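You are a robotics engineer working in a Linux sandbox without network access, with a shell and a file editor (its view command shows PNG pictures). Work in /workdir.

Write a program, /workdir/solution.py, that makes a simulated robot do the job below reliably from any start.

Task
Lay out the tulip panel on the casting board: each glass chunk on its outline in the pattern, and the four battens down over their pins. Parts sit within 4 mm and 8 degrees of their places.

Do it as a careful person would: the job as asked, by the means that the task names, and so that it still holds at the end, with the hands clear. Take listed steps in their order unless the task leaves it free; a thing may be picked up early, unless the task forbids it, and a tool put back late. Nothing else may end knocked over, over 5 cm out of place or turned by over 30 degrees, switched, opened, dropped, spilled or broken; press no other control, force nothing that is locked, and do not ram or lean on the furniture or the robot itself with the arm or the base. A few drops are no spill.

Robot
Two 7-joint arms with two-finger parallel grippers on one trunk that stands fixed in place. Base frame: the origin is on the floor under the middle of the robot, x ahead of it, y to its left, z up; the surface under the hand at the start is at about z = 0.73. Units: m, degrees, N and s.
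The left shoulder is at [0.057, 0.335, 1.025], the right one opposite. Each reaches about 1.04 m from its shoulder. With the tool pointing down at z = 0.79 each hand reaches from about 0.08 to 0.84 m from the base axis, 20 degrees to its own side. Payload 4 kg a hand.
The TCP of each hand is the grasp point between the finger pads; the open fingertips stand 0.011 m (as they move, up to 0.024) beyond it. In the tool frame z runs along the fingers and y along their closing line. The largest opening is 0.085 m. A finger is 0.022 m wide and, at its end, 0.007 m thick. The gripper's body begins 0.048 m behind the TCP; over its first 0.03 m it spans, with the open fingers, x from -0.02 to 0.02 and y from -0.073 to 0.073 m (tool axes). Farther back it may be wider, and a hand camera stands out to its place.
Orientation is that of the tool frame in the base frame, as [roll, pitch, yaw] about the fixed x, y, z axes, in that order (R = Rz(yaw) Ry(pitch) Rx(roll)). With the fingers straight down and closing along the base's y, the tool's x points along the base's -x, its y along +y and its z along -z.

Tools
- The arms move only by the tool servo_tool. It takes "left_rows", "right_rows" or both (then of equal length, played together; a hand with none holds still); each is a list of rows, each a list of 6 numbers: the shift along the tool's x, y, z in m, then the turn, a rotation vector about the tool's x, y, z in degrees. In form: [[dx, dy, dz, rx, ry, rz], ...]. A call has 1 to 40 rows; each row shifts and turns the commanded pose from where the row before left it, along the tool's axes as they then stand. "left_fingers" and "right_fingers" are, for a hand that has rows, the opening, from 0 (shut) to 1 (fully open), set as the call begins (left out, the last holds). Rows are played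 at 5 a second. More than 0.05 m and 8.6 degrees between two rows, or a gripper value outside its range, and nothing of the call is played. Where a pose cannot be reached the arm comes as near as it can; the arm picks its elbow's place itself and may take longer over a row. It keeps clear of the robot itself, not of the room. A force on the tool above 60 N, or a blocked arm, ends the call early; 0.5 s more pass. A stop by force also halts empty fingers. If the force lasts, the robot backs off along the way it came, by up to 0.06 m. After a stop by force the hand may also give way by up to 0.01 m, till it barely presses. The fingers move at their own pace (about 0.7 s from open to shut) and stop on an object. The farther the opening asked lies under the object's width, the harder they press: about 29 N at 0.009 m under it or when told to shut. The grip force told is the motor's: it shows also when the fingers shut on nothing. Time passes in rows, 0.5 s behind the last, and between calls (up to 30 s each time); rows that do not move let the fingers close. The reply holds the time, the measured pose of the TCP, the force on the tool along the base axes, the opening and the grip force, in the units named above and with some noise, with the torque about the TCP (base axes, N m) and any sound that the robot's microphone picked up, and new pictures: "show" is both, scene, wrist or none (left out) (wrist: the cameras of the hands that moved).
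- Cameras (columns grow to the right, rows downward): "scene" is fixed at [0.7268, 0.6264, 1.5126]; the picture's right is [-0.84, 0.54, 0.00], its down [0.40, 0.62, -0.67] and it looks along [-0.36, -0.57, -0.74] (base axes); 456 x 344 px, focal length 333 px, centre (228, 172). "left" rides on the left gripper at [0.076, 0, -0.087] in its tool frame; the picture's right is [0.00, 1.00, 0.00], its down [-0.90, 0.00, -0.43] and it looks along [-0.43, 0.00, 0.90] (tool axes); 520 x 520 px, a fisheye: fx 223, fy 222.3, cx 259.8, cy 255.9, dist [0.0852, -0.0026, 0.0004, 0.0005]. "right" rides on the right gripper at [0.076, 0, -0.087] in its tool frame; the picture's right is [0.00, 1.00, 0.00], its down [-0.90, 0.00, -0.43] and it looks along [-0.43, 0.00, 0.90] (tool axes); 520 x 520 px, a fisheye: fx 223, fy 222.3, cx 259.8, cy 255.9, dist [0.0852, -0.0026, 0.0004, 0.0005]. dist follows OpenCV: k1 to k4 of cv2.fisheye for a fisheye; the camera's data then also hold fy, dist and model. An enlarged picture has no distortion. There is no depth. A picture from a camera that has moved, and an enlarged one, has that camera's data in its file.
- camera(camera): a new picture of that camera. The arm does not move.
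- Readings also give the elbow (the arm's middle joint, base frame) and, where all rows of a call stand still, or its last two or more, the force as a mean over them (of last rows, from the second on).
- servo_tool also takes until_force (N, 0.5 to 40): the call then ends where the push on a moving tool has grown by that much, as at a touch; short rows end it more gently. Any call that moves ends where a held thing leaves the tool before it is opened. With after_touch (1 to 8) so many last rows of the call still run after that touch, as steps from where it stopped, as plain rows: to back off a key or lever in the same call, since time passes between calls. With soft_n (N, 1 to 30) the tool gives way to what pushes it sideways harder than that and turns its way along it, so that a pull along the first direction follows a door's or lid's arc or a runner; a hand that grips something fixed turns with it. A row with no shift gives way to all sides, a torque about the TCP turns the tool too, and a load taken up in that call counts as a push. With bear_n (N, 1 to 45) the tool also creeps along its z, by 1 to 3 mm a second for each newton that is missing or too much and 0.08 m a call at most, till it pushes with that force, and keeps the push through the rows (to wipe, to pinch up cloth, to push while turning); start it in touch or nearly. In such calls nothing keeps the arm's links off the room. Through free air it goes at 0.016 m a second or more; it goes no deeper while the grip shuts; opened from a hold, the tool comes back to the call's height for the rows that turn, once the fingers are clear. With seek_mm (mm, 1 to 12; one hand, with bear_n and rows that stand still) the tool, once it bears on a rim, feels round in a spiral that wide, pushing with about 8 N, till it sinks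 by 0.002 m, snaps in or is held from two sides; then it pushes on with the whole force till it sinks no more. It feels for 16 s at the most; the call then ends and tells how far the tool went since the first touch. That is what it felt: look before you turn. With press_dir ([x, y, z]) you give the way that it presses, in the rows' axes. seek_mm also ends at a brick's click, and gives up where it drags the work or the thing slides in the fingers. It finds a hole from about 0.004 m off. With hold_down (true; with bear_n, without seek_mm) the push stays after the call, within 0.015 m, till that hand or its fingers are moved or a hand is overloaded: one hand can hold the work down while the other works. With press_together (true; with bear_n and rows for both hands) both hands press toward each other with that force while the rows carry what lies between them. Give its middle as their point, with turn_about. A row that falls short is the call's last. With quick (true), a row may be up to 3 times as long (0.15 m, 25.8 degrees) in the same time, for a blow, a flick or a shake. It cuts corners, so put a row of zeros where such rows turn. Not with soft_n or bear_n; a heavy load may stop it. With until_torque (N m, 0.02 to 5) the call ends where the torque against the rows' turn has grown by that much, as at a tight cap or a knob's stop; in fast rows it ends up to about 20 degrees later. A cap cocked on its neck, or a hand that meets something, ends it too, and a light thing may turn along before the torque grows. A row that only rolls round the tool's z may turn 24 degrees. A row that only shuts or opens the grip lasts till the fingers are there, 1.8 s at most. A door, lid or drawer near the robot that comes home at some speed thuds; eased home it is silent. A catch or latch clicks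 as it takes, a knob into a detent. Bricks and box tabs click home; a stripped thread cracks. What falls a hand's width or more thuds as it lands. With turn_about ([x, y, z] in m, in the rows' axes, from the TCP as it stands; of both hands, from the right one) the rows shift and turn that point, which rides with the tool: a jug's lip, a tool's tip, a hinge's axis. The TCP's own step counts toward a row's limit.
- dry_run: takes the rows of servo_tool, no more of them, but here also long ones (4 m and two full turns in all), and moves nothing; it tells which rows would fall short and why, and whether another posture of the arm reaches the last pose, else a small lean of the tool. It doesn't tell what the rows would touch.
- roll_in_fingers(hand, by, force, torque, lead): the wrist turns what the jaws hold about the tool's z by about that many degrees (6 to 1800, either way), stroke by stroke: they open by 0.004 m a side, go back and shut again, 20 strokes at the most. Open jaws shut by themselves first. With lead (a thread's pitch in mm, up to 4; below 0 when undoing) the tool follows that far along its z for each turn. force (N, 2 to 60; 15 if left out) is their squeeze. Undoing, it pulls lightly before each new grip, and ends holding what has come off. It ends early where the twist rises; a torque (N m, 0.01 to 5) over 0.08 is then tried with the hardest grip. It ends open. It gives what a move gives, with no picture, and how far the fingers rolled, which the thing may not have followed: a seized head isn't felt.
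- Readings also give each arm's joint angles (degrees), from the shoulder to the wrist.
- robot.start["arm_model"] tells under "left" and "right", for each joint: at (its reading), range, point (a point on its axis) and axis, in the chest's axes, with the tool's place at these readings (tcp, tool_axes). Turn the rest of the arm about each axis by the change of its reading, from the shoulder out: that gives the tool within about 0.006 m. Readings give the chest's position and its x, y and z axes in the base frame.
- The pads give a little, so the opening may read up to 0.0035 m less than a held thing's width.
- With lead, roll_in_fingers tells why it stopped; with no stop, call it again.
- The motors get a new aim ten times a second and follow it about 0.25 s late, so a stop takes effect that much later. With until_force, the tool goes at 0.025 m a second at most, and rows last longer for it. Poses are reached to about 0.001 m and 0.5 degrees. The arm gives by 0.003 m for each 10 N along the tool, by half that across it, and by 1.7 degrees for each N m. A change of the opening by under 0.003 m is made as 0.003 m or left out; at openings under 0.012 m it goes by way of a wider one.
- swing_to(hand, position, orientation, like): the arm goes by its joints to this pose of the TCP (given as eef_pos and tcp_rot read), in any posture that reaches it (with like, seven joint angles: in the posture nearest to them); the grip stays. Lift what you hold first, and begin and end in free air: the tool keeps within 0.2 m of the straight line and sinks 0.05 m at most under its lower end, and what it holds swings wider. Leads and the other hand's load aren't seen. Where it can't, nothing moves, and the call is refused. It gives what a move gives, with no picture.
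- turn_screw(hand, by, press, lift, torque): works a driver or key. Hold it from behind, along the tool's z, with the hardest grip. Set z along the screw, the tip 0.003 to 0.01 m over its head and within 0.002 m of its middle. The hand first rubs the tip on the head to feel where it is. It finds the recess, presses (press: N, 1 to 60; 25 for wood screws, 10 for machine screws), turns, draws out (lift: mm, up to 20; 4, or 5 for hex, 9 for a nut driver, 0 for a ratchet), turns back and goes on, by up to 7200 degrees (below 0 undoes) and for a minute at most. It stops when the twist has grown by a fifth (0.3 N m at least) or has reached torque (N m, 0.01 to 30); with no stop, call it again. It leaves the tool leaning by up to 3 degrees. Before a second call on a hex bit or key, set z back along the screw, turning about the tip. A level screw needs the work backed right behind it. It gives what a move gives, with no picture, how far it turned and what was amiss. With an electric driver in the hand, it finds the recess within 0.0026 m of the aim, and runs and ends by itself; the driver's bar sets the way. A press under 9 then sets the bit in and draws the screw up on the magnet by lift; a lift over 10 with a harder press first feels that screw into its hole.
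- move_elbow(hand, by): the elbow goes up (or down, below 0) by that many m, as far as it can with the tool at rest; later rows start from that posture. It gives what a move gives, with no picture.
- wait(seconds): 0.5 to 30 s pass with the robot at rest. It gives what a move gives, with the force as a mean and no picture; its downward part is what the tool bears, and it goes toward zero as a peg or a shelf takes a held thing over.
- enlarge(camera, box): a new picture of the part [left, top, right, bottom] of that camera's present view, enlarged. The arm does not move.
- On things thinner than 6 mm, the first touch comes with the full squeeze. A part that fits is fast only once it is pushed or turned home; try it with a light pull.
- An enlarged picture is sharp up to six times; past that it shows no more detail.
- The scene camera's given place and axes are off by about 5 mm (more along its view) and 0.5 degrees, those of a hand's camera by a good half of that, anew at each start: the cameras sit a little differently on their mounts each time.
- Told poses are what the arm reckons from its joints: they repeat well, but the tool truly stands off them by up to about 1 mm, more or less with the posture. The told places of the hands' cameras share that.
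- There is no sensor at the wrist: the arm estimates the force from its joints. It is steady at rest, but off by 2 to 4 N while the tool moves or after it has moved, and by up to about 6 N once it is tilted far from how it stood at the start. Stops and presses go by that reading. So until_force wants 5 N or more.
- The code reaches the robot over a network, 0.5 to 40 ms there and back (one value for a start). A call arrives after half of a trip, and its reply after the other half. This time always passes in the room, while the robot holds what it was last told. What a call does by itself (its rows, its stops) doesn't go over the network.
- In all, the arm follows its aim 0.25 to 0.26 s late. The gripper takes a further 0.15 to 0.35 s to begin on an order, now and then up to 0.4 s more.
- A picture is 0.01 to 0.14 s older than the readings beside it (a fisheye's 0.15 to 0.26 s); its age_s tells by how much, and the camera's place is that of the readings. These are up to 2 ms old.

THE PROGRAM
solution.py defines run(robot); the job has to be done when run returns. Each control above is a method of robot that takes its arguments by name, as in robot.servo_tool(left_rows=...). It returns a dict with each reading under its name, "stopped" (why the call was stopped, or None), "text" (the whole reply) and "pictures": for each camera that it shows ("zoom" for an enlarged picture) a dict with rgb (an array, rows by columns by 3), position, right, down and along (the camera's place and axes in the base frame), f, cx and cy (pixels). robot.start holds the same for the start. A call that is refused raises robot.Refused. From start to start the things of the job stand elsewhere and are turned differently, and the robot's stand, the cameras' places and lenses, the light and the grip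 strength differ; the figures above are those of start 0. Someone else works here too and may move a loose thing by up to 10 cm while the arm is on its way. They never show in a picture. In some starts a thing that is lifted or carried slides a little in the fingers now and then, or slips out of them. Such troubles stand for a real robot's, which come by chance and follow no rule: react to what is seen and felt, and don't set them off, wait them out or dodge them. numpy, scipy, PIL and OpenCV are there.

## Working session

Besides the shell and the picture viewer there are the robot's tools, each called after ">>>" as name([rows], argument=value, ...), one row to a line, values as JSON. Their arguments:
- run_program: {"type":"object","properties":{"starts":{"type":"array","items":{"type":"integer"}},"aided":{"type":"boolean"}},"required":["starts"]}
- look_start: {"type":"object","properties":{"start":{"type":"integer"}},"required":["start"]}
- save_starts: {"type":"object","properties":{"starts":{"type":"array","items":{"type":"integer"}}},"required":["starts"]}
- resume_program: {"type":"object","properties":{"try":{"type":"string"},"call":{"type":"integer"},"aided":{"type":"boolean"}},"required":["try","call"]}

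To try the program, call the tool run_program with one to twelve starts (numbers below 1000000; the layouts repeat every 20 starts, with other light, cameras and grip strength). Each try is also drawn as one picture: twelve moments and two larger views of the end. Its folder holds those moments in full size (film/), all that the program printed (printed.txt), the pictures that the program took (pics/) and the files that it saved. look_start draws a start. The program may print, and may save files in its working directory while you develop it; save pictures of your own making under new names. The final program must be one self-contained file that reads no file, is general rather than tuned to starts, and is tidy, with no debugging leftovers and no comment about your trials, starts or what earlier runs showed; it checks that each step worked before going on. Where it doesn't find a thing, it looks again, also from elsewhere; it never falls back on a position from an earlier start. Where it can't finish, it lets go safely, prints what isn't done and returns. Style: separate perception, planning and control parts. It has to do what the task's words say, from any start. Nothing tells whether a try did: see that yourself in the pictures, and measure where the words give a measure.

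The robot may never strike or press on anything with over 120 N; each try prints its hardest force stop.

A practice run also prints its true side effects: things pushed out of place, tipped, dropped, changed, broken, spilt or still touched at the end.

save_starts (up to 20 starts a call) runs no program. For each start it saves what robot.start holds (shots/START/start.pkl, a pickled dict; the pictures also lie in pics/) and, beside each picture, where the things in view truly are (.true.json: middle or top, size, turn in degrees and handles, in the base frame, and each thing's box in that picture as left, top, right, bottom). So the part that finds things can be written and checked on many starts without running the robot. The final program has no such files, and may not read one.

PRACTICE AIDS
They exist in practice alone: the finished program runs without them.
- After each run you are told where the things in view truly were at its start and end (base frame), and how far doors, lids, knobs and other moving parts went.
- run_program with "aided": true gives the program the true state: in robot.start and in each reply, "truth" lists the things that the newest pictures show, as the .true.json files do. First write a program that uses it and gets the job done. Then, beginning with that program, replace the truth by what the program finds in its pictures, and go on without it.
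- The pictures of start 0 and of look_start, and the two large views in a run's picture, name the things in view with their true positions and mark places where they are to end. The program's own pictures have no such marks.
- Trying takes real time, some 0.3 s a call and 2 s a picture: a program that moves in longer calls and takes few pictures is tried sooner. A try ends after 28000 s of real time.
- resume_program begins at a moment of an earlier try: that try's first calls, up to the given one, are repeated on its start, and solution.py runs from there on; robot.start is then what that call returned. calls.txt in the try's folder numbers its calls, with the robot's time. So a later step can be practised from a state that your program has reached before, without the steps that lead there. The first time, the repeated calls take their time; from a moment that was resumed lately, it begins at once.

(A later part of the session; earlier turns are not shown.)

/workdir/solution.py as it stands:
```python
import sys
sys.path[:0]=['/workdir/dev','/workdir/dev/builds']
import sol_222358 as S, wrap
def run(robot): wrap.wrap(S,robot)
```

```bash
cd /workdir && ls -la . src dev | head -100 && wc -l src/*.py && cat dev/mk.sh
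```

```text
.:
total 40
drwxr-xr-x   9 agent agent 4096 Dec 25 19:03 .
drwxr-xr-x  22 root  root  4096 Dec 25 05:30 ..
drwxr-xr-x  10 agent agent 4096 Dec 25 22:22 dev
drwxr-xr-x   2 agent agent 4096 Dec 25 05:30 pics
drwxr-xr-x 134 agent agent 4096 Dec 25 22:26 runs
drwxr-xr-x  22 agent agent 4096 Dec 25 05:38 shots
-rw-r--r--   1 agent agent  127 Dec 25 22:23 solution.py
drwxr-xr-x   2 agent agent 4096 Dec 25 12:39 src
drwxr-xr-x   3 agent agent 4096 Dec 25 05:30 start0
drwxr-xr-x   2 agent agent 4096 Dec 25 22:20 view

dev:
total 50104
drwxr-xr-x 10 agent agent     4096 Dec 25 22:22 .
drwxr-xr-x  9 agent agent     4096 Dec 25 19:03 ..
drwxr-xr-x  2 agent agent     4096 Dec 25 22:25 __pycache__
-rw-r--r--  1 agent agent 35807954 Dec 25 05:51 ba.pkl
-rw-r--r--  1 agent agent     4360 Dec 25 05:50 ba.py
-rw-r--r--  1 agent agent     5056 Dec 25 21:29 bench.py
-rw-r--r--  1 agent agent   522450 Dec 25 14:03 bright.pkl
drwxr-xr-x  3 agent agent     4096 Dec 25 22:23 builds
-rw-r--r--  1 agent agent     8043 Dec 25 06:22 cal.pkl
-rw-r--r--  1 agent agent  4673531 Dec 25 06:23 col.pkl
-rw-r--r--  1 agent agent     1676 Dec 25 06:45 collect.py
-rw-r--r--  1 agent agent      946 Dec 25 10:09 ev.py
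-rw-r--r--  1 agent agent      637 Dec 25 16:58 evt.py
-rw-r--r--  1 agent agent     2015 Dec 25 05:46 ex.py
-rw-r--r--  1 agent agent    99108 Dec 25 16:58 final_v4.py
-rw-r--r--  1 agent agent   100744 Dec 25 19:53 final_v5.py
-rw-r--r--  1 agent agent    13336 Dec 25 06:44 found.pkl
-rw-r--r--  1 agent agent     1398 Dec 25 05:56 g1.py
-rw-r--r--  1 agent agent     1538 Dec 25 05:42 geo.py
-rw-r--r--  1 agent agent   200761 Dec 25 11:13 hand2.pkl
-rw-r--r--  1 agent agent     1232 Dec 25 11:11 hand_items.pkl
-rw-r--r--  1 agent agent    34090 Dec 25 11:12 hand_res.pkl
-rw-r--r--  1 agent agent  8972887 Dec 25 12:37 holds_old.pkl
-rw-r--r--  1 agent agent   145764 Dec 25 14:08 hue.pkl
-rw-r--r--  1 agent agent     1878 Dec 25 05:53 kin.py
-rw-r--r--  1 agent agent     4250 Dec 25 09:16 lib.py
-rwxr-xr-x  1 agent agent      440 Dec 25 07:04 mk.sh
-rwxr-xr-x  1 agent agent      287 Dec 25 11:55 mkres.sh
-rw-r--r--  1 agent agent     1068 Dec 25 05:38 mont.py
-rw-r--r--  1 agent agent     2639 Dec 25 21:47 neg.py
-rw-r--r--  1 agent agent    96092 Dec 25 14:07 norm.pkl
-rw-r--r--  1 agent agent      568 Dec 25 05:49 o1.py
-rwxr-xr-x  1 agent agent     1278 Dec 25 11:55 odd.sh
drwxr-xr-x  2 agent agent     4096 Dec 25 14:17 old
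-rw-r--r--  1 agent agent      946 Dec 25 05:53 pins.py
-rw-r--r--  1 agent agent     1223 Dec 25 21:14 plain.py
-rw-r--r--  1 agent agent     1827 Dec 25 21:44 quick.py
-rw-r--r--  1 agent agent     2457 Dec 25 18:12 res.py
-rw-r--r--  1 agent agent    45161 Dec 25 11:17 settle_new.pkl
-rw-r--r--  1 agent agent    45161 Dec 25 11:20 settle_new2.pkl
-rw-r--r--  1 agent agent    45161 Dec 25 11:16 settle_old.pkl
-rw-r--r--  1 agent agent   101177 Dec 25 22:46 sol.py
drwxr-xr-x  2 agent agent     4096 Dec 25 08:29 src_v1
drwxr-xr-x  2 agent agent     4096 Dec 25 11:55 src_v2
drwxr-xr-x  2 agent agent     4096 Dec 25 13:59 src_v3
drwxr-xr-x  2 agent agent     4096 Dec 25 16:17 src_v4
drwxr-xr-x  2 agent agent     4096 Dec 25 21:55 src_v5
-rw-r--r--  1 agent agent      165 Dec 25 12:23 sub.py
-rw-r--r--  1 agent agent     1503 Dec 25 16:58 t028.txt
-rw-r--r--  1 agent agent     1490 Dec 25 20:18 t034.txt
-rw-r--r--  1 agent agent     2242 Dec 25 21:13 t035.txt
-rw-r--r--  1 agent agent      931 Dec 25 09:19 t1.py
-rw-r--r--  1 agent agent      387 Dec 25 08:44 t2.py
-rw-r--r--  1 agent agent      677 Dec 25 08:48 t3.py
-rw-r--r--  1 agent agent      422 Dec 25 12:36 t4.py
-rw-r--r--  1 agent agent      584 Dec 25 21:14 t_118.py
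-rw-r--r--  1 agent agent      930 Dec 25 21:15 t_118b.py
-rw-r--r--  1 agent agent      517 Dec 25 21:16 t_118c.py
-rw-r--r--  1 agent agent     1312 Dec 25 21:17 t_118d.py
-rw-r--r--  1 agent agent     1138 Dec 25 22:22 t_574.py
-rw-r--r--  1 agent agent     1035 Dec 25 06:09 t_bias.py
-rw-r--r--  1 agent agent     1468 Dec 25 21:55 t_blur.py
-rw-r--r--  1 agent agent     1045 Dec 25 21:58 t_bmargin.py
-rw-r--r--  1 agent agent      863 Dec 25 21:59 t_bmargin2.py
-rw-r--r--  1 agent agent     1457 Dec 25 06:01 t_board.py
-rw-r--r--  1 agent agent     1042 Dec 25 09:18 t_board2.py
-rw-r--r--  1 agent agent     1937 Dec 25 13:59 t_bright.py
-rw-r--r--  1 agent agent      919 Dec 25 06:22 t_cal.py
-rw-r--r--  1 agent agent      560 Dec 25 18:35 t_clear.py
-rw-r--r--  1 agent agent     2481 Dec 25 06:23 t_col.py
-rw-r--r--  1 agent agent     1197 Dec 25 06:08 t_conv.py
-rw-r--r--  1 agent agent     1249 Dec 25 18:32 t_drags.py
-rw-r--r--  1 agent agent     1532 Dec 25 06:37 t_find.py
-rw-r--r--  1 agent agent      566 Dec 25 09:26 t_flip.py
-rw-r--r--  1 agent agent     1092 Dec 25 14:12 t_ghost.py
-rw-r--r--  1 agent agent     1208 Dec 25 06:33 t_graze.py
-rw-r--r--  1 agent agent     1794 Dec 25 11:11 t_hand.py
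-rw-r--r--  1 agent agent     1211 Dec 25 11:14 t_hand2.py
-rw-r--r--  1 agent agent     1286 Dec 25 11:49 t_hand3.py
-rw-r--r--  1 agent agent     1695 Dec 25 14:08 t_hue.py
-rw-r--r--  1 agent agent      945 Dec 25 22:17 t_lead.py
-rw-r--r--  1 agent agent     3397 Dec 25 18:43 t_logic.py
-rw-r--r--  1 agent agent     1670 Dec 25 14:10 t_norm.py
-rw-r--r--  1 agent agent     1169 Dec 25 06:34 t_off.py
-rw-r--r--  1 agent agent     2872 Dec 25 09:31 t_plan.py
   320 src/a_model.py
   182 src/b_view.py
   282 src/c_parts.py
   109 src/c_plate.py
   121 src/c_track.py
   135 src/d_motion.py
   372 src/e_plan.py
   207 src/f_control.py
   403 src/g_job.py
  2131 total
#!/bin/bash
# builds the development solution.py: a frozen copy of the sources plus the logging wrapper
cd /workdir; n=sol_$(date +%H%M%S); mkdir -p dev/builds; cat src/*.py > dev/builds/$n.py; cp dev/builds/$n.py dev/sol.py
cat > solution.py <<E2
import sys
sys.path[:0]=['/workdir/dev','/workdir/dev/builds']
import $n as S, wrap
def run(robot): wrap.wrap(S,robot)
E2
python -c "import sys; sys.path.insert(0,'/workdir/dev'); import sol"
```

```bash
cd /workdir && cat src/a_model.py src/b_view.py
```

```text
"""Lay out the tulip panel: ten glass chunks on their outlines, then four battens over their pins.

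The file has five parts: the shapes of the job, perception, planning, control, and the job itself.
Lengths are in metres and angles in radians unless a name says otherwise. A pose is a 4 x 4 matrix;
most helpers also take stacks of poses or points.
"""
from contextlib import contextmanager, suppress
from dataclasses import dataclass, field, replace
from functools import cache, partial
from itertools import accumulate, combinations, islice, permutations, product
from typing import NamedTuple

import cv2
import numpy as np
from scipy.optimize import least_squares
from scipy.spatial.transform import Rotation

MM = 0.001
DEG = np.pi / 180
UP = np.array([0.0, 0.0, 1.0])
HANDS = ("left", "right")


# ======================================================================================
# Shapes: poses, convex solids, the panel, its parts and the gripper
# ======================================================================================

def pose(position=(0, 0, 0), rotvec=(0, 0, 0)):
    """The pose, or stack of poses, with this origin and rotation vector."""
    position, rotvec = np.broadcast_arrays(np.asarray(position, float), np.asarray(rotvec, float))
    out = np.zeros(position.shape[:-1] + (4, 4))
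    turn = Rotation.from_rotvec(rotvec.reshape(-1, 3).copy()).as_matrix()
    out[..., :3, :3] = turn.reshape(position.shape + (3,))
    out[..., :3, 3] = position
    out[..., 3, 3] = 1
    return out


def frame(origin, x_axis, y_axis):
    """The pose whose x and y axes point (as nearly as they can) the given ways."""
    x_axis = unit(np.asarray(x_axis, float))
    z_axis = unit(np.cross(x_axis, y_axis))
    out = pose(origin)
    out[:3, :3] = np.column_stack([x_axis, np.cross(z_axis, x_axis), z_axis])
    return out


def inverse(poses):
    out = np.array(poses)
    out[..., :3, :3] = np.swapaxes(poses[..., :3, :3], -1, -2)
    out[..., :3, 3:] = -out[..., :3, :3] @ poses[..., :3, 3:]
    return out


def carry(poses, points):
    """Points (n, 3) given in a frame, or in each of a stack of frames, in the outer frame."""
    return points @ np.swapaxes(poses[..., :3, :3], -1, -2) + poses[..., None, :3, 3]


def shifted(poses, offset):
    """The poses moved by an offset along the outer frame's axes."""
    out = np.array(poses)
    out[..., :3, 3] += offset
    return out


def turned(poses, rotvec):
    """The poses turned where they stand, about the outer frame's axes."""
    out = pose(rotvec=rotvec) @ poses
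    out[..., :3, 3] = poses[..., :3, 3]
    return out


def rotvec_of(poses):
    turn = poses[..., :3, :3]
    return Rotation.from_matrix(turn.reshape(-1, 3, 3)).as_rotvec().reshape(turn.shape[:-1])


def angle_between(a, b):
    return np.linalg.norm(rotvec_of(inverse(a) @ b), axis=-1)


def yaw_of(poses):
    return np.arctan2(poses[..., 1, 0], poses[..., 0, 0])


def unit(vectors):
    return vectors / np.maximum(np.linalg.norm(vectors, axis=-1, keepdims=True), 1e-12)


def wrapped(angle):
    return (angle + np.pi) % (2 * np.pi) - np.pi


def at_height(points, z):
    return np.column_stack([points, np.full(len(points), z)])


def rectangle(length, width):
    return np.array([(-1, -1), (1, -1), (1, 1), (-1, 1)]) * (length / 2, width / 2)


def along_polygon(corners, spacing, trim=0.0):
    """Evenly spaced points on an anticlockwise polygon's sides, with the outward normals."""
    points, normals = [], []
    for a, b in zip(corners, np.roll(corners, -1, 0)):
        length = np.linalg.norm(b - a)
        way = (b - a) / length
        count = max(2, int((length - 2 * trim) / spacing) + 1)
        points.append(a + np.linspace(trim, length - trim, count)[:, None] * way)
        normals.append(np.tile([way[1], -way[0]], (count, 1)))
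    return np.vstack(points), np.vstack(normals)


class Prism:
    """A convex solid: an anticlockwise polygon drawn out along z from `low` to `high`.

    A `chamfer` (height, smaller polygon) takes off the top edges. The faces are numbered:
    bottom, top, sides, chamfers.
    """

    def __init__(self, outline, low, high, chamfer=None):
        self.outline = outline = np.asarray(outline, float)
        rings = [at_height(outline, low), at_height(outline, high)]
        if chamfer is not None:
            rings[1:] = at_height(outline, high - chamfer[0]), at_height(chamfer[1], high)
        n = len(outline)
        self.corners = np.vstack(rings)
        walls = [unit(np.cross(np.roll(lower, -1, 0) - lower, upper - lower))
                 for lower, upper in zip(rings, rings[1:])]
        self.normals = np.vstack([-UP, UP, *walls])
        self.offsets = (self.corners @ self.normals.T).max(0)
        edges = []  # Each as (corner, corner, face, face).
        for ring, i in product(range(len(rings)), range(n)):
            here, after, is_last = ring * n + i, ring * n + (i + 1) % n, ring == len(rings) - 1
            edges.append((here, after, 2 + here - n if ring else 0, 1 if is_last else 2 + here))
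            if not is_last:
                edges.append((after, after + n, 2 + here, 2 + after))
        self.edges = np.array(edges)
        # Planes that touch the edges keep distances from shrinking round sharp corners.
        bevels = unit(self.normals[self.edges[:, 2]] + self.normals[self.edges[:, 3]])
        self._planes = np.vstack([self.normals, bevels])
        self._reach = (self.corners @ self._planes.T).max(0)

    def distance(self, points):
        """How far the hull of the points (n, 3) lies outside; never more than the true gap."""
        return ((points @ self._planes.T).min(-2) - self._reach).max(-1)

    def edge_points(self, spacing):
        ends = self.corners[self.edges[:, :2]]
        return np.vstack([np.linspace(a, b, int(np.linalg.norm(b - a) / spacing) + 2)
                          for a, b in ends])

    def hides(self, eye, points, margin):
        """Which of the points lie behind or in the solid, grown by `margin`, seen from `eye`."""
        start = self._planes @ eye - self._reach - margin
        rate = (points - eye) @ self._planes.T
        crossing = -start / np.where(np.abs(rate) < 1e-12, 1e-12, rate)
        enters = np.where(rate < 0, crossing, 0).max(-1)
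        leaves = np.where(rate >= 0, crossing, 1).min(-1)
        return enters < leaves


def box(*ranges_mm):
    (x0, x1), (y0, y1), heights = np.array(ranges_mm) * MM
    return Prism([(x0, y0), (x1, y0), (x1, y1), (x0, y1)], *heights)


def gap(these, those):
    """The least distance between two lists of (solid, pose); the poses may be stacks."""
    least = 1.0
    for (a, a_lies), (b, b_lies) in product(these, those):
        b_in_a = inverse(a_lies) @ b_lies
        least = np.minimum(least, np.maximum(a.distance(carry(b_in_a, b.corners)),
                                             b.distance(carry(inverse(b_in_a), a.corners))))
    return least


def lowest(pieces):
    """The height of the lowest corner in a list of (solid, pose); the poses may be stacks."""
    return np.min([carry(lies, solid.corners)[..., 2].min(-1) for solid, lies in pieces], axis=0)


# The panel. The board's frame has its origin in the middle of the top face and the tulip upright
# along y. The outlines are in millimetres, in an order that leaves the fingers room beside each.
OUTLINES = {
    "blue": [(-102, 14), (-72, 32), (-72, 78), (-102, 78)],
    "pink": [(-31, 12), (-31, 48), (-57, 78), (-57, 24)],
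    "orange": [(31, 12), (57, 24), (57, 78), (31, 48)],
    "red": [(-16, 12), (16, 12), (16, 60), (0, 78), (-16, 60)],
    "yellow": [(88 + 17.5 * np.cos(a), 60 + 17.5 * np.sin(a))
               for a in np.arange(22.5, 360, 45) * DEG],
    "cream": [(-10, -78), (10, -62), (10, -3), (-10, -3)],
    "green": [(-25, -48), (-25, -18), (-70, 0), (-98, -2), (-80, -26)],
    "teal": [(25, -48), (76, -24), (92, 12), (66, 2), (25, -18)],
    "brown": [(-102, -78), (-28, -78), (-44, -55), (-102, -55)],
    "purple": [(28, -78), (102, -78), (102, -49), (54, -49)],
}
TABLE_Z = 0.73
TRAY_HEIGHT = 10 * MM
SLAB = box((-2000, 2000), (-2000, 2000), (-100, 0))
BOARD_HEIGHT, BOARD_BEVEL = 18 * MM, 0.75 * MM
BOARD = Prism(rectangle(288 * MM, 236 * MM), -BOARD_HEIGHT, 0)
PIN_HEIGHT = 16 * MM
PIN = Prism(rectangle(6 * MM, 6 * MM), 0, PIN_HEIGHT)
GLASS_HEIGHT, CHAMFER, TOP_SCALE = 22 * MM, 3 * MM, 0.88
MARK_SPACING = 3 * MM
BATTEN_WIDTH, BATTEN_HEIGHT, HOLE_RADIUS = 20 * MM, 24 * MM, 3.75 * MM


class Kind:
    """A sort of part. Its frame sits at its centre of mass, with z up as it lies on the board."""

    def __init__(self, name, colour, solid, places, symmetries=(), holes=()):
        self.name, self.colour, self.solid = name, colour, solid
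        self.height = height = solid.offsets[:2].sum()
        self.places = [shifted(place, UP * height / 2) for place in places]
        self.symmetries = pose(rotvec=[(0, 0, 0), *symmetries])
        self.holes = np.array(holes, float).reshape(-1, 3)
        self.is_batten = len(holes) > 0
        self.radius = np.linalg.norm(self.solid.corners, axis=1).max()
        sides = np.roll(solid.outline, -1, 0) - solid.outline
        self.lengthwise = unit(np.r_[max(sides, key=np.linalg.norm), 0])
        self.rests, self.marks = self._rests(), self._marks()

    def _rests(self):
        """The different ways in which the part can lie on a level floor at z = 0."""
        rests = []
        for normal, height in zip(self.solid.normals, self.solid.offsets):
            side = np.cross(normal, (1, 0.1, 0.01))
            rest = shifted(inverse(frame((0, 0, 0), side, np.cross(side, normal))), UP * height)
            stable = self.solid.distance(normal[None] * height) < 1e-6
            known = any((rest @ self.symmetries)[:, 2, :3].dot(other[2, :3]).max() > 0.999
                        for other in rests)
            if stable and height < 22 * MM and not known:
                rests.append(rest)
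        return rests

    def _marks(self):
        """Points on the edges and round the holes, with the edge's way and its two faces at each.

        Seen from outside, the first face lies to the right of the way.
        """
        marks = []
        for a, b, *faces in self.solid.edges:
            a, b = self.solid.corners[[a, b]]
            count = min(round(np.linalg.norm(b - a) / MARK_SPACING), 24)
            way = unit(np.cross(*self.solid.normals[faces[::-1]]))
            marks += [(a + (i + 0.5) / count * (b - a), way, faces) for i in range(count)]
        for hole, face, angle in product(self.holes, (0, 1), np.arange(12) * 30 * DEG):
            spoke = np.array([np.cos(angle), np.sin(angle), 0])
            marks.append((hole + spoke * HOLE_RADIUS + self.solid.normals[face] * self.height / 2,
                          np.cross(self.solid.normals[face], spoke), (face, face)))
        return [np.array(column) for column in zip(*marks)]

    def nearest_alike(self, lies, other):
        """Of the poses that look the same as `lies`, the one turned most like `other`."""
        alike = lies @ self.symmetries
        return alike[np.argmin(angle_between(alike, other))]

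    def apart(self, a, b):
        """The distance and the angle between two poses of the part."""
        return np.linalg.norm(a[:3, 3] - b[:3, 3]), angle_between(self.nearest_alike(a, b), b)

    def is_near(self, a, b, distance, angle):
        return bool((np.array(self.apart(a, b)) < (distance, angle)).all())

    def tilt(self, lies):
        return np.arccos(np.clip((lies @ self.symmetries)[:, 2, 2].max(), -1, 1))


def glass_kind(colour):
    outline = np.array(OUTLINES[colour], float)
    moments = cv2.moments(outline.astype(np.float32))
    centre = np.array([moments["m10"], moments["m01"]]) / moments["m00"]
    symmetries = [UP * a * DEG for a in range(45, 360, 45)] if colour == "yellow" else []
    outline = (outline - centre) * MM
    solid = Prism(outline, -GLASS_HEIGHT / 2, GLASS_HEIGHT / 2, (CHAMFER, outline * TOP_SCALE))
    return Kind(colour + " chunk", colour, solid, [pose([*centre * MM, 0])], symmetries)


def batten_kind(name, length, hole, middle, yaw):
    places = [pose(side * np.array([*middle, 0]), UP * yaw) for side in (1, -1)]
    solid = Prism(rectangle(length, BATTEN_WIDTH), -BATTEN_HEIGHT / 2, BATTEN_HEIGHT / 2)
    return Kind(name, "wood", solid, places, np.eye(3) * np.pi, [(-hole, 0, 0), (hole, 0, 0)])


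CHUNKS = [glass_kind(colour) for colour in OUTLINES]
BATTENS = [batten_kind("short batten", 172 * MM, 55 * MM, (122 * MM, 0), np.pi / 2),
           batten_kind("long batten", 264 * MM, 100 * MM, (0, 97 * MM), 0)]
PIN_FEET = np.vstack([carry(place, kind.holes) * (1, 1, 0)
                      for kind in BATTENS for place in kind.places])


def pins(board):
    return [(PIN, board @ pose(foot)) for foot in PIN_FEET]


# The gripper. A finger's frame sits on the inner edge of its tip; the rest is in the tool frame.
FULL_OPENING = 85.3 * MM
PAD_WIDTH = 22 * MM
FINGER = [box((-11, 11), (0, 7.5), (-38, 0)), box((-8, 8), (7, 13.2), (-40, -5.8)),
          box((-15, 15), (0, 22), (-46, -39)), box((-19, 19), (-2, 38), (-74, -44))]
PALM = box((-20, 20), (-73, 73), (-100, -48))
WRIST = [box((-55, 38), (-40, 40), (-145, -82)), box((38, 101), (-18, 18), (-125, -80)),
         box((-46, 88), (-50, 50), (-180, -140)), box((-46, 46), (-46, 46), (-330, -180))]
CAMERA_ON_TOOL = frame((0.076, 0, -0.087), (0, 1, 0), (-0.902, 0, -0.431))


def tip_reach(opening):
    """How far the fingertips stand beyond the TCP: they swing on links."""
    link = 57.2 * MM
    return 24 * MM - link * (1 - np.sqrt(1 - (opening / 2 / link - 0.092) ** 2))


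def gripper(tools, openings, rest=(PALM, *WRIST)):
    """The hand as a list of (solid, pose), for one tool pose and opening or for stacks of them."""
    finger = pose(np.stack([0 * openings, openings / 2, tip_reach(openings)], -1))
    fingers = [tools @ finger, tools @ pose(rotvec=UP * np.pi) @ finger]
    return [*product(FINGER, fingers), *((solid, tools) for solid in rest)]


# ======================================================================================
# Perception
# ======================================================================================

class View:
    """One picture, with its lens, its camera's place, and the solids of its hand and load."""

    def __init__(self, picture, camera, hand=(), load=()):
        self.rgb = picture["rgb"]
        self.focal = np.array([picture["f"], picture.get("fy", picture["f"])])
        self.bend = picture["dist"] if picture.get("model") == "fisheye" else None
        # The fisheye's centre is counted from the picture's corner, not from its first pixel.
        self.centre = np.array([picture["cx"], picture["cy"]]) - (0 if self.bend is None else 0.5)
        self.told = frame(picture["position"], picture["right"], picture["down"])
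        self.camera, self.hand, self.load = camera, hand, load
        self.board = pose()  # Where the print lies, whose colours must not be taken for glass.
        self.cache = {}

    @property
    def pose(self):
        return self.told @ self.camera.mount

    @property
    def eye(self):
        return self.pose[:3, 3]

    def project(self, points):
        own = (points - self.eye) @ self.pose[:3, :3]
        if self.bend is None:
            return own[..., :2] / np.maximum(own[..., 2:], 1e-3) * self.focal + self.centre
        off = np.maximum(np.linalg.norm(own[..., :2], axis=-1, keepdims=True), 1e-9)
        angle = np.arctan2(off, own[..., 2:])
        angle *= 1 + angle ** 2 * np.polyval(self.bend[::-1], angle ** 2)
        return own[..., :2] / off * angle * self.focal + self.centre

    def on_level(self, points, z):
        """Where the lines of sight to the points meet the height z."""
        rays = points - self.eye
        return self.eye + rays * (z - self.eye[2]) / np.minimum(rays[..., 2:], -1e-3)

    def pixel_size(self, point):
        return np.linalg.norm(point - self.eye) / self.focal[0]

    def shadow(self, points):
        """The mask of the convex hull of the points, as seen in this picture."""
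        mask = np.zeros(self.rgb.shape[:2], np.uint8)
        pixels = np.clip(self.project(points), -2000, 2000)
        cv2.fillConvexPoly(mask, cv2.convexHull(np.round(pixels).astype(np.int32)), 1)
        return mask

    @property
    def clear(self):
        """1 where the picture shows the room; 0 on the hand and outside the lens's circle."""
        if "clear" not in self.cache:
            blocked = np.zeros(self.rgb.shape[:2], np.uint8)
            for solid, lies in self.hand:
                blocked |= self.shadow(carry(lies, solid.edge_points(10 * MM)))
            rim = 2 * round(self.focal[0] / 150) + 1
            blocked = cv2.dilate(blocked, np.ones((rim, rim), np.uint8))
            if self.bend is not None:
                rows, columns = np.indices(blocked.shape)
                blocked |= np.hypot(columns - self.centre[0], rows - self.centre[1]) > 252
            self.cache["clear"] = 1 - blocked.astype(np.float32)
        return self.cache["clear"]

    def shows(self, points, covers=()):
        """Which of the points are in sight, and not behind the covers: (solid, pose) pairs."""
        shown = sample(self.clear, self.project(points)) > 0.99
        for solid, lies in covers:
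            own = carry(inverse(lies), np.vstack([self.eye, points]))
            shown &= ~solid.hides(own[0], own[1:], 2 * MM)
        return shown


@dataclass
class Camera:
    """What is learnt about a camera: how far it sits off its told place, and its white."""
    mount: np.ndarray = field(default_factory=pose)
    white: np.ndarray = field(default_factory=lambda: np.ones(3))


def sample(image, pixels):
    """The image's values at sub-pixel places; zero outside it."""
    shape = pixels.shape[:-1] + image.shape[2:]
    if pixels.size == 0:
        return np.zeros(shape, image.dtype)
    grid = pixels.reshape(-1, pixels.shape[-2] if pixels.ndim > 2 else 1, 2).astype(np.float32)
    return cv2.remap(image, grid, None, cv2.INTER_LINEAR).reshape(shape)


def level_grid(low, high, step, z):
    """The middles of the cells of a level map, as (rows along y, columns along x, 3)."""
    x, y = np.meshgrid(np.arange(low[0], high[0], step), np.arange(low[1], high[1], step))
    return np.dstack([x, y, np.full_like(x, z)])


# ---- Fitting poses to edges -----------------------------------------------------------

LINE_WIDTH = 1.8 * MM
FREE, UNTILTED = np.array([(1, 1, 1, 1, 1, 1), (1, 1, 1, 0, 0, 1)])
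LEVEL, SLIDING = np.array([(1, 1, 0, 0, 0, 1), (1, 0, 1, 0, 0, 0)])
ROUGH, FINE = np.array([10, 6]) * MM, np.array([5, 3, 2]) * MM


class Edges(NamedTuple):
    """Where a view should show edges, and what was found there."""
    spots: np.ndarray
    across: np.ndarray  # The outward way, square to the edge and to the line of sight.
    trust: np.ndarray  # How well an edge can be expected to show, from 0 to 1.
    offset: np.ndarray  # How far across it was found.
    plain: np.ndarray  # How plainly, from 0 to 1.

    def hits(self, slack):
        """How well each edge lies at its spot.

        The whole view may be a little off, and blur may have shrunk the shape by the slack.
        """
        rows = np.column_stack([self.across, -np.ones(len(self.spots))])
        pull = rows.T * self.trust * self.plain
        error = np.linalg.solve(pull @ rows + np.eye(4), pull @ self.offset)
        shift = unit(error[:3]) * min(np.linalg.norm(error[:3]), 1.2 * MM)
        misses = self.offset - rows @ np.r_[shift, np.clip(error[3], 0, slack)]
        return self.trust * self.plain * np.exp(-(misses / slack) ** 2)


def find_edges(view, spots, across, trust, reach, shade, dark_line=False):
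    """Look across each spot for a drop in `shade`, a function of pixels, or for a dark line."""
    if len(spots) == 0:
        return Edges(spots, across, trust, trust, trust)
    step = max(0.6 * view.pixel_size(spots.mean(0)), reach / 12)
    side = max(2, round(LINE_WIDTH / step)) if dark_line else 2
    count = int(reach / step) + side + 3
    offsets = np.arange(-count, count + 1) * step
    pixels = view.project(spots[:, None] + offsets[:, None] * across[:, None])
    profile = cv2.GaussianBlur(shade(pixels), (7, 1), 1.1)
    inner, middle, outer = profile[:, :-2 * side], profile[:, side:-side], profile[:, 2 * side:]
    response = np.minimum(inner, outer) - middle if dark_line else inner - outer
    before, peak, after = response[:, :-2], response[:, 1:-1], response[:, 2:]
    offsets = offsets[side + 1:-side - 1]
    nearness = np.maximum(1 - 0.4 * (offsets / reach) ** 2, 0)
    height = np.tanh(peak) * (peak >= np.maximum(before, after)) * nearness
    best = np.arange(len(spots)), height.argmax(1)
    bend = np.minimum(before - 2 * peak + after, -1e-9)[best]
    offset = offsets[best[1]] + step * np.clip((before - after)[best] / (2 * bend), -1, 1)
    is_clear = view.shows(spots + (offset + 4 * step)[:, None] * across)
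    return Edges(spots, across, trust, offset, np.clip(height[best] / 0.7, 0, 1) ** 2 * is_clear)


def fit_pose(edges_of, lies, size, views, reaches, freedom, axes=np.eye(3)):
    """Move a thing till its edges lie on those in the pictures, looked for within each reach.

    `freedom` marks the shifts and turns, along the columns of `axes`, that are allowed. Besides,
    blur may swell or shrink the shape, and each view as a whole may be off by a little.
    """
    basis = np.kron(np.eye(2), axes) * freedom * np.repeat([1, 1 / size], 3)
    for reach in reaches:
        rows, offsets, weights = [], [], []
        for view, which in zip(views, np.eye(len(views))):
            spots, across, trust, offset, plain = edges_of(lies, view, reach)
            motion = np.hstack([across, np.cross(spots - lies[:3, 3], across)]) @ basis
            rows.append(np.column_stack([motion, trust, np.kron(which, across)]))
            offsets.append(offset)
            weights.append(plain * trust * MM / max(view.pixel_size(lies[:3, 3]), 0.4 * MM))
        rows, offsets, weights = np.vstack(rows), np.hstack(offsets), np.hstack(weights)
        firmness = weights.sum() * (1 if reach > 3 * MM else 0.05) + 1
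        damping = np.diag([0.05] * 6 + [firmness] * (rows.shape[1] - 6))
        change = np.zeros(rows.shape[1])
        for tolerance in reach * np.array([1, 0.5, 0.35, 0.25]):
            pull = rows.T * weights / (1 + ((rows @ change - offsets) / tolerance) ** 2)
            change = np.linalg.solve(pull @ rows + damping, pull @ offsets)
        change = basis @ change[:6]
        lies = turned(shifted(lies, change[:3]), change[3:])
    return lies


def checked_edges(edges_of, lies, view):
    """The edges found close to where they should be, and how well each lies there."""
    slack = 0.3 * MM + 1.2 * view.pixel_size(lies[:3, 3])
    edges = edges_of(lies, view, min(1.2 * MM + 1.5 * slack, FINE[0]))
    return edges, edges.hits(slack)
```

```bash
cd /workdir && cat src/c_parts.py src/c_plate.py
```

```text
# ---- What things are made of ----------------------------------------------------------

# Each material's hue (degrees), saturation and brightness, each with its spread; the spread of
# the brightness is a factor. A material may look more than one way.
GLASS_HUES = {"red": -4, "orange": 27, "brown": 29, "yellow": 47, "green": 100, "teal": 179,
              "blue": -143, "purple": -90}
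GLASS_BRIGHTNESS = {"orange": 0.55, "yellow": 0.5, "brown": 0.265}
PRINT_COLOURS = {"red": (193, 98, 113), "pink": (218, 154, 184), "orange": (223, 152, 97),
                 "blue": (89, 135, 210), "yellow": (224, 203, 107), "green": (127, 182, 113),
                 "teal": (90, 186, 195), "cream": (228, 225, 219), "brown": (164, 127, 102),
                 "purple": (160, 128, 212)}
INK_SPREADS = (3, 0.06, 1.2)


def to_hsv(rgb):
    """Hue in degrees, and saturation and brightness from 0 to 1."""
    flat = np.asarray(rgb, np.float32).reshape(1, -1, 3) / 255
    return cv2.cvtColor(flat, cv2.COLOR_RGB2HSV).reshape(np.shape(rgb))


MATERIALS = [
    *((colour, hue, 3.5, saturation, spread, GLASS_BRIGHTNESS.get(colour, 0.31), 1.35)
      for colour, hue in GLASS_HUES.items() for saturation, spread in ((0.94, 0.07), (0.72, 0.14))),
    ("pink", -17, 8, 0.46, 0.08, 0.52, 1.4),
    ("cream", 42, 4.5, 0.25, 0.07, 0.55, 1.4),
    ("wood", 35, 2.5, 0.42, 0.10, 0.64, 1.3),
    ("wood", 37, 2.5, 0.78, 0.15, 0.28, 1.5),
    ("grey", 0, 180, 0.01, 0.035, 0.6, 1.6),
    ("table", 148, 20, 0.23, 0.09, 0.35, 1.5),
    ("table", 135, 22, 0.5, 0.18, 0.14, 1.5),
    ("tray", 18, 10, 0.25, 0.12, 0.35, 1.35),
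    ("tray", 28, 3.5, 0.55, 0.15, 0.24, 1.35),
]
COMMONNESS = {"grey": 2, "table": 4, "tray": 3}


def likelihood(shades, *material):
    """How well pixels, given as two chroma values and a brightness, suit a material."""
    hue, hue_spread, saturation, spread, brightness, factor = np.float32(material)
    a, b, seen = shades
    cos, sin = np.cos(np.radians(hue)), np.sin(np.radians(hue))
    noise = (0.006 + 0.004 / seen) ** 2
    along, across = noise + spread ** 2, noise + (saturation * np.radians(hue_spread)) ** 2
    miss = ((a * cos + b * sin - saturation) ** 2 / along + (b * cos - a * sin) ** 2 / across
            + (np.log(seen / brightness) / np.log(factor)) ** 2)
    return (1 + miss / 8) ** -5.5 / np.sqrt(along * across) / np.log(factor)


def material_maps(view):
    """For each material, how likely each pixel is to show it."""
    if "materials" not in view.cache:
        rgb = cv2.GaussianBlur(view.rgb / view.camera.white, (0, 0), 0.7)
        hue, saturation, brightness = np.moveaxis(to_hsv(rgb), -1, 0)
        chroma = cv2.polarToCart(saturation, hue, angleInDegrees=True)
        shades = np.array([*chroma, brightness + 0.02])
        odds = {"other": np.full_like(hue, 0.15)}
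        for name, *material in MATERIALS:
            odds[name] = odds.get(name, 0) + likelihood(shades, *material) * COMMONNESS.get(name, 1)
        for chunk in CHUNKS:
            outline = at_height(chunk.solid.outline * 1.25, -chunk.height / 2)
            printed = view.shadow(carry(view.board @ chunk.places[0], outline)) > 0
            ink = np.column_stack([to_hsv(PRINT_COLOURS[chunk.colour]), INK_SPREADS]).ravel()
            odds["other"][printed] += likelihood(shades[:, printed], *ink)
        # Glass seldom lies against wood or other glass, so those count little against it.
        plain = odds.pop("other") + odds.pop("grey") + odds.pop("table")
        tray = odds.pop("tray")
        rivals = sum(odds.values()) + tray
        maps = {name: own / (plain + own + 0.2 * (rivals - own)) for name, own in odds.items()}
        maps["wood"] *= np.clip(shades[2] / 0.65, 0, 1) ** 2 * odds["wood"] / (odds["wood"] + tray)
        view.cache["materials"] = maps
    return view.cache["materials"]


def tint_map(view):
    """The picture with its brightness played down, so that shadows count less than colours."""
    if "tints" not in view.cache:
        rgb = cv2.GaussianBlur(view.rgb.astype(np.float32), (0, 0), 0.7)
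        view.cache["tints"] = rgb - 0.6 * rgb.mean(2, keepdims=True)
    return view.cache["tints"]


# ---- The parts ------------------------------------------------------------------------

LEVELS = TABLE_Z + np.array([0, TRAY_HEIGHT, BOARD_HEIGHT])
MAP_STEP = 3 * MM
PLAINLY_THERE, THERE, FAINTLY_THERE, RARITY = 0.6, 0.38, 0.27, 0.05


def part_outline(kind, covers, lies, view):
    """The spots, outward ways and trust of the part's edges that this view should show."""
    eye = carry(inverse(lies), view.eye[None])[0]
    facing = (kind.solid.normals @ eye - kind.solid.offsets) / np.linalg.norm(eye)
    shown = np.clip(facing / 0.25, 0, 1)  # A face seen at a grazing angle is hard to make out.
    if kind.is_batten:  # Wood that looks upward is lit better, so all edges of the top show.
        shown *= np.clip(0.4 + 0.8 * kind.solid.normals @ lies[2, :3], 0.4, 1)
    points, ways, faces = kind.marks
    step = shown[faces[:, 0]] - shown[faces[:, 1]] * (faces[:, 0] != faces[:, 1])
    across = unit(np.cross(ways, points - eye)) * np.sign(step)[:, None] @ lies[:3, :3].T
    spots = carry(lies, points)
    used = np.flatnonzero(np.abs(step) > 0.3)
    used = used[view.shows(spots[used], covers)]
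    spots, trust = spots[used], step[used] ** 2
    if not kind.is_batten:  # The line printed round a chunk's place confuses edges near it.
        behind = view.on_level(spots, view.board[2, 3])
        own = carry(inverse(view.board @ kind.places[0]), behind) * (1, 1, 0)
        trust[kind.solid.distance(own[:, None]) < 2.5 * MM] *= 0.2
    return spots, across[used], trust


def part_edges(kind, covers, lies, view, reach):
    """A wide search for the part's edges goes by its material, a narrow one by its top's look."""
    material = partial(sample, material_maps(view)[kind.colour])
    tint = partial(sample, tint_map(view))

    def likeness(pixels):
        top = view.project(carry(lies, kind.marks[0][::3] * 0.5) + UP * 6 * MM)
        free_of_glare = top[material(top) >= 0.3 * material(top).max()]
        unlike = tint(pixels) - np.median(tint(free_of_glare), 0)
        return -1.6 * np.log(np.linalg.norm(unlike, axis=-1) + 10)

    shade = material if reach > FINE[0] else likeness
    return find_edges(view, *part_outline(kind, covers, lies, view), reach, shade)


def fit_part(kind, lies, views, covers, *how):
    return fit_pose(partial(part_edges, kind, covers), lies, kind.radius, views, *how)


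def colour_match(kind, lies, views, covers):
    """How much more of the part's material lies just within its edges than just outside them."""
    total, count = 0, 5
    for view in views:
        spots, across, trust = part_outline(kind, covers, lies, view)
        probes = spots[:, None] + np.array([[-4], [-2], [2], [4]]) * MM * across[:, None]
        material = sample(material_maps(view)[kind.colour], view.project(probes))
        total += trust @ material @ (0.5, 0.5, -0.5, -0.5)
        count += trust.sum()
    return total / count


def agreement(kind, lies, views, covers):
    """How well the pictures show the part at this pose: from 0 (not at all) to about 1."""
    totals, counts = np.zeros(2), np.array([4.0, 2.0])
    for view in views:
        edges, hits = checked_edges(partial(part_edges, kind, covers), lies, view)
        off_holes = carry(inverse(lies), edges.spots)[:, None, :2] - kind.holes[:, :2]
        on_hole = (np.linalg.norm(off_holes, axis=-1) < 1.1 * HOLE_RADIUS).any(1)
        totals += np.bincount(on_hole, hits, 2)
        counts += np.bincount(on_hole, edges.trust, 2)
    score = totals[0] / counts[0]
    # The holes tell a batten's top from its side.
    score += 0.4 * (totals[1] - 0.4 * score * (counts[1] - 2)) / counts[1]
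    return score * np.clip(colour_match(kind, lies, views, covers) / 0.45, 0, 1)


def is_over(board, point):
    return BOARD.distance(carry(inverse(board), point[None]) * (1, 1, 0)) < MM


def laid_flat(kind, lies, levels):
    """The part laid on its lowest face, on the nearest of the levels."""
    downward = kind.solid.normals @ lies[:3, :3].T
    face = downward[:, 2].argmin()
    heights = levels + kind.solid.offsets[face]
    height = heights[np.abs(heights - lies[2, 3]).argmin()]
    return shifted(turned(lies, np.cross(downward[face], -UP)), UP * (height - lies[2, 3]))


def in_sight(kind, lies, views):
    """How many of the views take in the part; one that shows a share of it counts by that share."""
    return sum(view.shows(carry(lies, kind.marks[0])).mean() for view in views)


def settle(kind, lies, views, covers):
    """The part's likeliest pose near a rough one, with its score: flat, or else propped up."""
    levels = LEVELS[2:] if is_over(views[0].board, lies[:3, 3]) else LEVELS[:2]
    flat = fit_part(kind, laid_flat(kind, lies, levels), views, covers, FINE, LEVEL)
    free = fit_part(kind, lies, views, covers, np.r_[ROUGH, FINE[0], FINE], FREE)
    found = [(agreement(kind, flat, views, covers), flat)]
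    flat = laid_flat(kind, free, levels)
    lifts = (carry(free, kind.solid.corners) - carry(flat, kind.solid.corners))[:, 2]
    if np.ptp(lifts) < 6 * MM and np.abs(lifts.mean()) < 5 * MM:
        flat = fit_part(kind, flat, views, covers, FINE[1:], LEVEL)
        found.append((agreement(kind, flat, views, covers), flat))
    elif gap([(kind.solid, free)], [(BOARD, views[0].board), (SLAB, pose(UP * TABLE_Z))]) > -4 * MM:
        drop = min(levels - lowest([(kind.solid, free)]), key=abs)
        is_on_floor = abs(drop) < 4 * MM
        found.append((agreement(kind, free, views, covers) - RARITY * (1 if is_on_floor else 3),
                      shifted(free, UP * drop * is_on_floor)))
    score, lies = max(found, key=lambda item: item[0])
    score *= np.clip(in_sight(kind, lies, views) - 0.5, 0, 1)  # One view alone may deceive.
    return score - RARITY * (1 - np.cos(kind.tilt(lies))), lies


def is_held_as_meant(kind, view):
    """Whether the load shows about as well where it should be as anywhere else along the jaws."""
    (_, lies), = view.load
    along, shifts = unit(np.cross(view.pose[:3, 0], UP)), np.arange(-50, 51) * 2 * MM
    scores = np.array([agreement(kind, other, [view], ()) + colour_match(kind, other, [view], ())
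                       for other in pose(shifts[:, None] * along) @ lies])
    return scores[np.abs(shifts) < 11 * MM].max() > scores.max() - 0.15


def slide_in_hand(kind, view):
    """How far a held batten has slid along its length, in its own frame, if that shows plainly."""
    (_, lies), = view.load
    fitted = fit_part(kind, lies, [view], (), np.r_[FINE[0], FINE], SLIDING, lies[:3, :3])
    slide = (inverse(lies) @ fitted)[0, 3]
    is_plain = agreement(kind, fitted, [view], ()) > THERE and abs(slide) > 2.5 * MM
    return np.array([slide * is_plain, 0, 0])


def material_from_above(kind, views, grid, covers):
    """A map of how likely the cells of a level grid are to be of the part's material."""
    total, count = np.zeros((2, *grid.shape[:2]), np.float32)
    for view in views:
        pixels = view.project(grid)
        clear = sample(view.clear, pixels)
        total += sample(material_maps(view)[kind.colour], pixels) * clear
        count += clear
    for solid, lies in covers:
        corners = (carry(lies, solid.corners) - grid[0, 0])[:, :2] / MAP_STEP
        hull = cv2.convexHull(np.round(corners).astype(np.int32))
        cv2.polylines(cv2.fillConvexPoly(total, hull, 0), [hull], True, 0, 3)
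    return total / (count + 0.7)


def part_guesses(kind, views, low, high, floor, covers):
    """Rough poses: where a map of the part's material looks like one of its footprints."""
    grid = level_grid(low, high, MAP_STEP, floor + 11 * MM)
    seen = material_from_above(kind, views, grid, covers)
    dense = cv2.blur(seen, (5, 5))
    if dense.max() < 0.2:
        return []
    half = int(kind.radius / MAP_STEP) + 5
    left, top, width, height = cv2.boundingRect(np.uint8(dense > 0.55 * dense.max()))
    grid = grid[top:top + height, left:left + width]
    seen = np.pad(seen, half)[top:top + height + 2 * half, left:left + width + 2 * half]
    guesses = []
    for rest in kind.rests:
        found = []
        for yaw in np.arange(0, 180 if kind.is_batten else 360, 3 if kind.is_batten else 12) * DEG:
            lies = pose(rotvec=UP * yaw) @ rest
            corners = carry(lies, kind.solid.corners)[:, :2] / MAP_STEP + half
            inside = np.zeros((2 * half + 1,) * 2, np.float32)
            hull = cv2.convexHull(np.round(corners * 8).astype(np.int32))
            cv2.fillConvexPoly(inside, hull, 1, shift=3)
            ring = cv2.dilate(inside, np.ones((9, 9))) - cv2.dilate(inside, np.ones((3, 3)))
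            match = cv2.matchTemplate(seen, inside / inside.sum() - ring / ring.sum(), cv2.TM_CCORR)
            for _ in range(3):
                row, column = np.unravel_index(match.argmax(), match.shape)
                found.append((match[row, column], shifted(lies, [*grid[row, column, :2], floor])))
                match[max(0, row - 10):row + 11, max(0, column - 10):column + 11] = -1
        guesses += distinct(kind, found, 20 * MM, 60 * DEG)
    return [lies for match, lies in guesses if match > 0.1]


def distinct(kind, scored, distance, angle):
    """The (score, pose) pairs, best first, without those that are near a better one."""
    kept = []
    for value, lies in sorted(scored, key=lambda item: -item[0]):
        if all(np.linalg.norm(lies[:3, 3] - other[:3, 3]) > distance
               or kind.apart(lies, other)[1] > angle for _, other in kept):
            kept.append((value, lies))
        if len(kept) == 6:
            break
    return kept


def find_part(kind, views, low, high, covers):
    """The part's likeliest pose within the bounds, with its score; it may lie on other parts."""
    found = [(0, None)]
    for floor in LEVELS[1] - 2 * MM, LEVELS[2] + 14 * MM:
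        if max(score for score, _ in found) < PLAINLY_THERE:
            rough = [fit_part(kind, lies, views, covers, ROUGH, UNTILTED)
                     for lies in part_guesses(kind, views, low, high, floor, covers)]
            rough = [(colour_match(kind, lies, views, covers), lies) for lies in rough]
            found += [settle(kind, lies, views, covers)
                      for match, lies in distinct(kind, rough, 3 * MM, 10 * DEG) if match > 0.15]
    return max(found, key=lambda item: item[0])


# ---- The casting board ----------------------------------------------------------------

WORK_AREA = np.array([(0.12, -0.80), (0.95, 0.70)])
USUAL_WHITE = 195
NEAR_TRACK, WIDE_TRACK = np.array([5, 3, 2, 1.2]) * MM, np.array([12, 8, 4, 2, 1.2, 1.2]) * MM


def search_board(view):
    """The rough pose of the board, from matching its print in all turns."""
    step = 4 * MM

    def features(rgb):
        rgb = cv2.GaussianBlur(rgb.astype(np.float32), (0, 0), 1.0) + 10
        total = rgb.sum(2)
        return np.dstack([(rgb[..., 0] - rgb[..., 1]) / total, (rgb[..., 2] - rgb[..., 1]) / total,
                          0.08 * np.log(total)])

    grid = level_grid(*WORK_AREA, step, TABLE_Z + BOARD_HEIGHT)
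    seen = features(sample(view.rgb, view.project(grid)))
    half = 30
    best = (-1.0, None)
    for yaw in np.arange(0, 360, 5) * DEG:
        drawn = np.full((2 * half + 1, 2 * half + 1, 3), 222, np.uint8)
        for colour, outline in OUTLINES.items():
            corners = carry(pose(rotvec=UP * yaw), at_height(outline, 0))[:, :2] * MM / step + half
            cv2.fillConvexPoly(drawn, np.round(corners * 16).astype(np.int32),
                               PRINT_COLOURS[colour], cv2.LINE_AA, 4)
        match = cv2.matchTemplate(seen, features(drawn)[3:-3, 3:-3], cv2.TM_CCOEFF_NORMED)
        row, column = np.unravel_index(match.argmax(), match.shape)
        if match[row, column] > best[0]:
            best = (match[row, column], pose(grid[row + half - 3, column + half - 3], UP * yaw))
    return best[1]


def board_marks():
    """Points on the printed lines and on the rim of the board, with their outward normals."""
    printed = [along_polygon(np.array(o) * MM, 5 * MM, 3.5 * MM) for o in OUTLINES.values()]
    rim = along_polygon(BOARD.outline - np.sign(BOARD.outline) * BOARD_BEVEL, 5 * MM, 8 * MM)
    points, normals = (at_height(np.vstack([m[k] for m in printed + [rim]]), 0) for k in (0, 1))
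    return points, normals, np.arange(len(points)) >= len(points) - len(rim[0])


MARK_POINTS, MARK_NORMALS, MARK_ON_RIM = board_marks()


def board_edges(riders, covers, board, view, reach):
    """The board's print and far rims, and the edges of its riders: (kind, pose on it) pairs."""
    solids, covers = [(kind.solid, board @ lies) for kind, lies in riders], [*covers, *view.load]
    spots, normals = carry(board, MARK_POINTS), MARK_NORMALS @ board[:3, :3].T
    rays = unit(spots - view.eye)
    usable = view.shows(spots, [*solids, *covers, *pins(board)]) & (rays[:, 2] < -0.45)
    across = unit(np.cross(rays, np.cross(UP, normals)))
    on_far_rim = MARK_ON_RIM & ((rays * normals).sum(1) > 0)

    def brightness(pixels):
        return 2 * np.log(sample(view.rgb, pixels).max(-1) + np.float32(20))

    trust = np.ones(len(spots))
    found = [find_edges(view, spots[used], across[used], trust[used], reach, brightness, is_line)
             for used, is_line in ((usable & ~MARK_ON_RIM, True), (usable & on_far_rim, False))]
    for i, (kind, lies) in enumerate(riders):
        edges = part_edges(kind, [*solids[:i], *solids[i + 1:], *covers], board @ lies, view, reach)
        found.append(edges._replace(trust=0.3 * edges.trust))
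    return Edges(*map(np.concatenate, zip(*found)))


def track_board(board, views, riders, covers, reaches, freedom=LEVEL):
    """The board's pose, from a guess that is within the first reach; or None."""
    edges_of = partial(board_edges, riders, covers)
    board = fit_pose(edges_of, board, 0.1, views, reaches, freedom)
    checks = [checked_edges(edges_of, board, view) for view in views]
    is_seen = all(hits.sum() > 0.4 * (edges.trust.sum() + 10) for edges, hits in checks)
    return board if is_seen else None


def paper_white(views, board):
    """The colour of the bare paper in these views, as a multiple of the usual white."""
    spots = carry(board, along_polygon(rectangle(0.226, 0.176), 5 * MM)[0] @ np.eye(2, 3))
    colours = 1.0 + np.vstack([sample(view.rgb, view.project(spots[view.shows(spots)]))
                               for view in views])
    exposure = colours.sum(1)
    unclipped = colours[(colours.max(1) < 252) | (exposure <= np.percentile(exposure, 25))]
    tint = np.median(unclipped / unclipped.mean(1, keepdims=True), axis=0)
    return tint * np.median((colours / tint).max(1)) / USUAL_WHITE


def fit_mount(views, boards):
    """The camera's error on its mount and the board's pose, from sightings in several postures.

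    Gives None if the sightings don't agree.
    """
    in_camera = np.array([inverse(view.pose) @ board for view, board in zip(views, boards)])
    told = np.array([view.told for view in views])

    def unpack(x):
        board = pose([*boards[0][:2, 3] + x[6:8] * MM, TABLE_Z + BOARD_HEIGHT + x[8] * MM],
                     UP * (yaw_of(boards[0]) + x[9] * DEG))
        return pose(x[:3] * MM, x[3:6] * DEG), board

    def misses(x):
        mount, board = unpack(x)
        error = inverse(told @ mount) @ board @ inverse(in_camera)
        return np.r_[error[:, :3, 3].ravel() / (0.4 * MM), rotvec_of(error).ravel() / (0.1 * DEG),
                     x[:3] / 3, x[3:6] / 0.4, x[8] / 0.7]

    fit = least_squares(misses, np.zeros(10), loss="soft_l1", f_scale=2)
    return unpack(fit.x) if np.abs(fit.fun).max() < 8 else None
```

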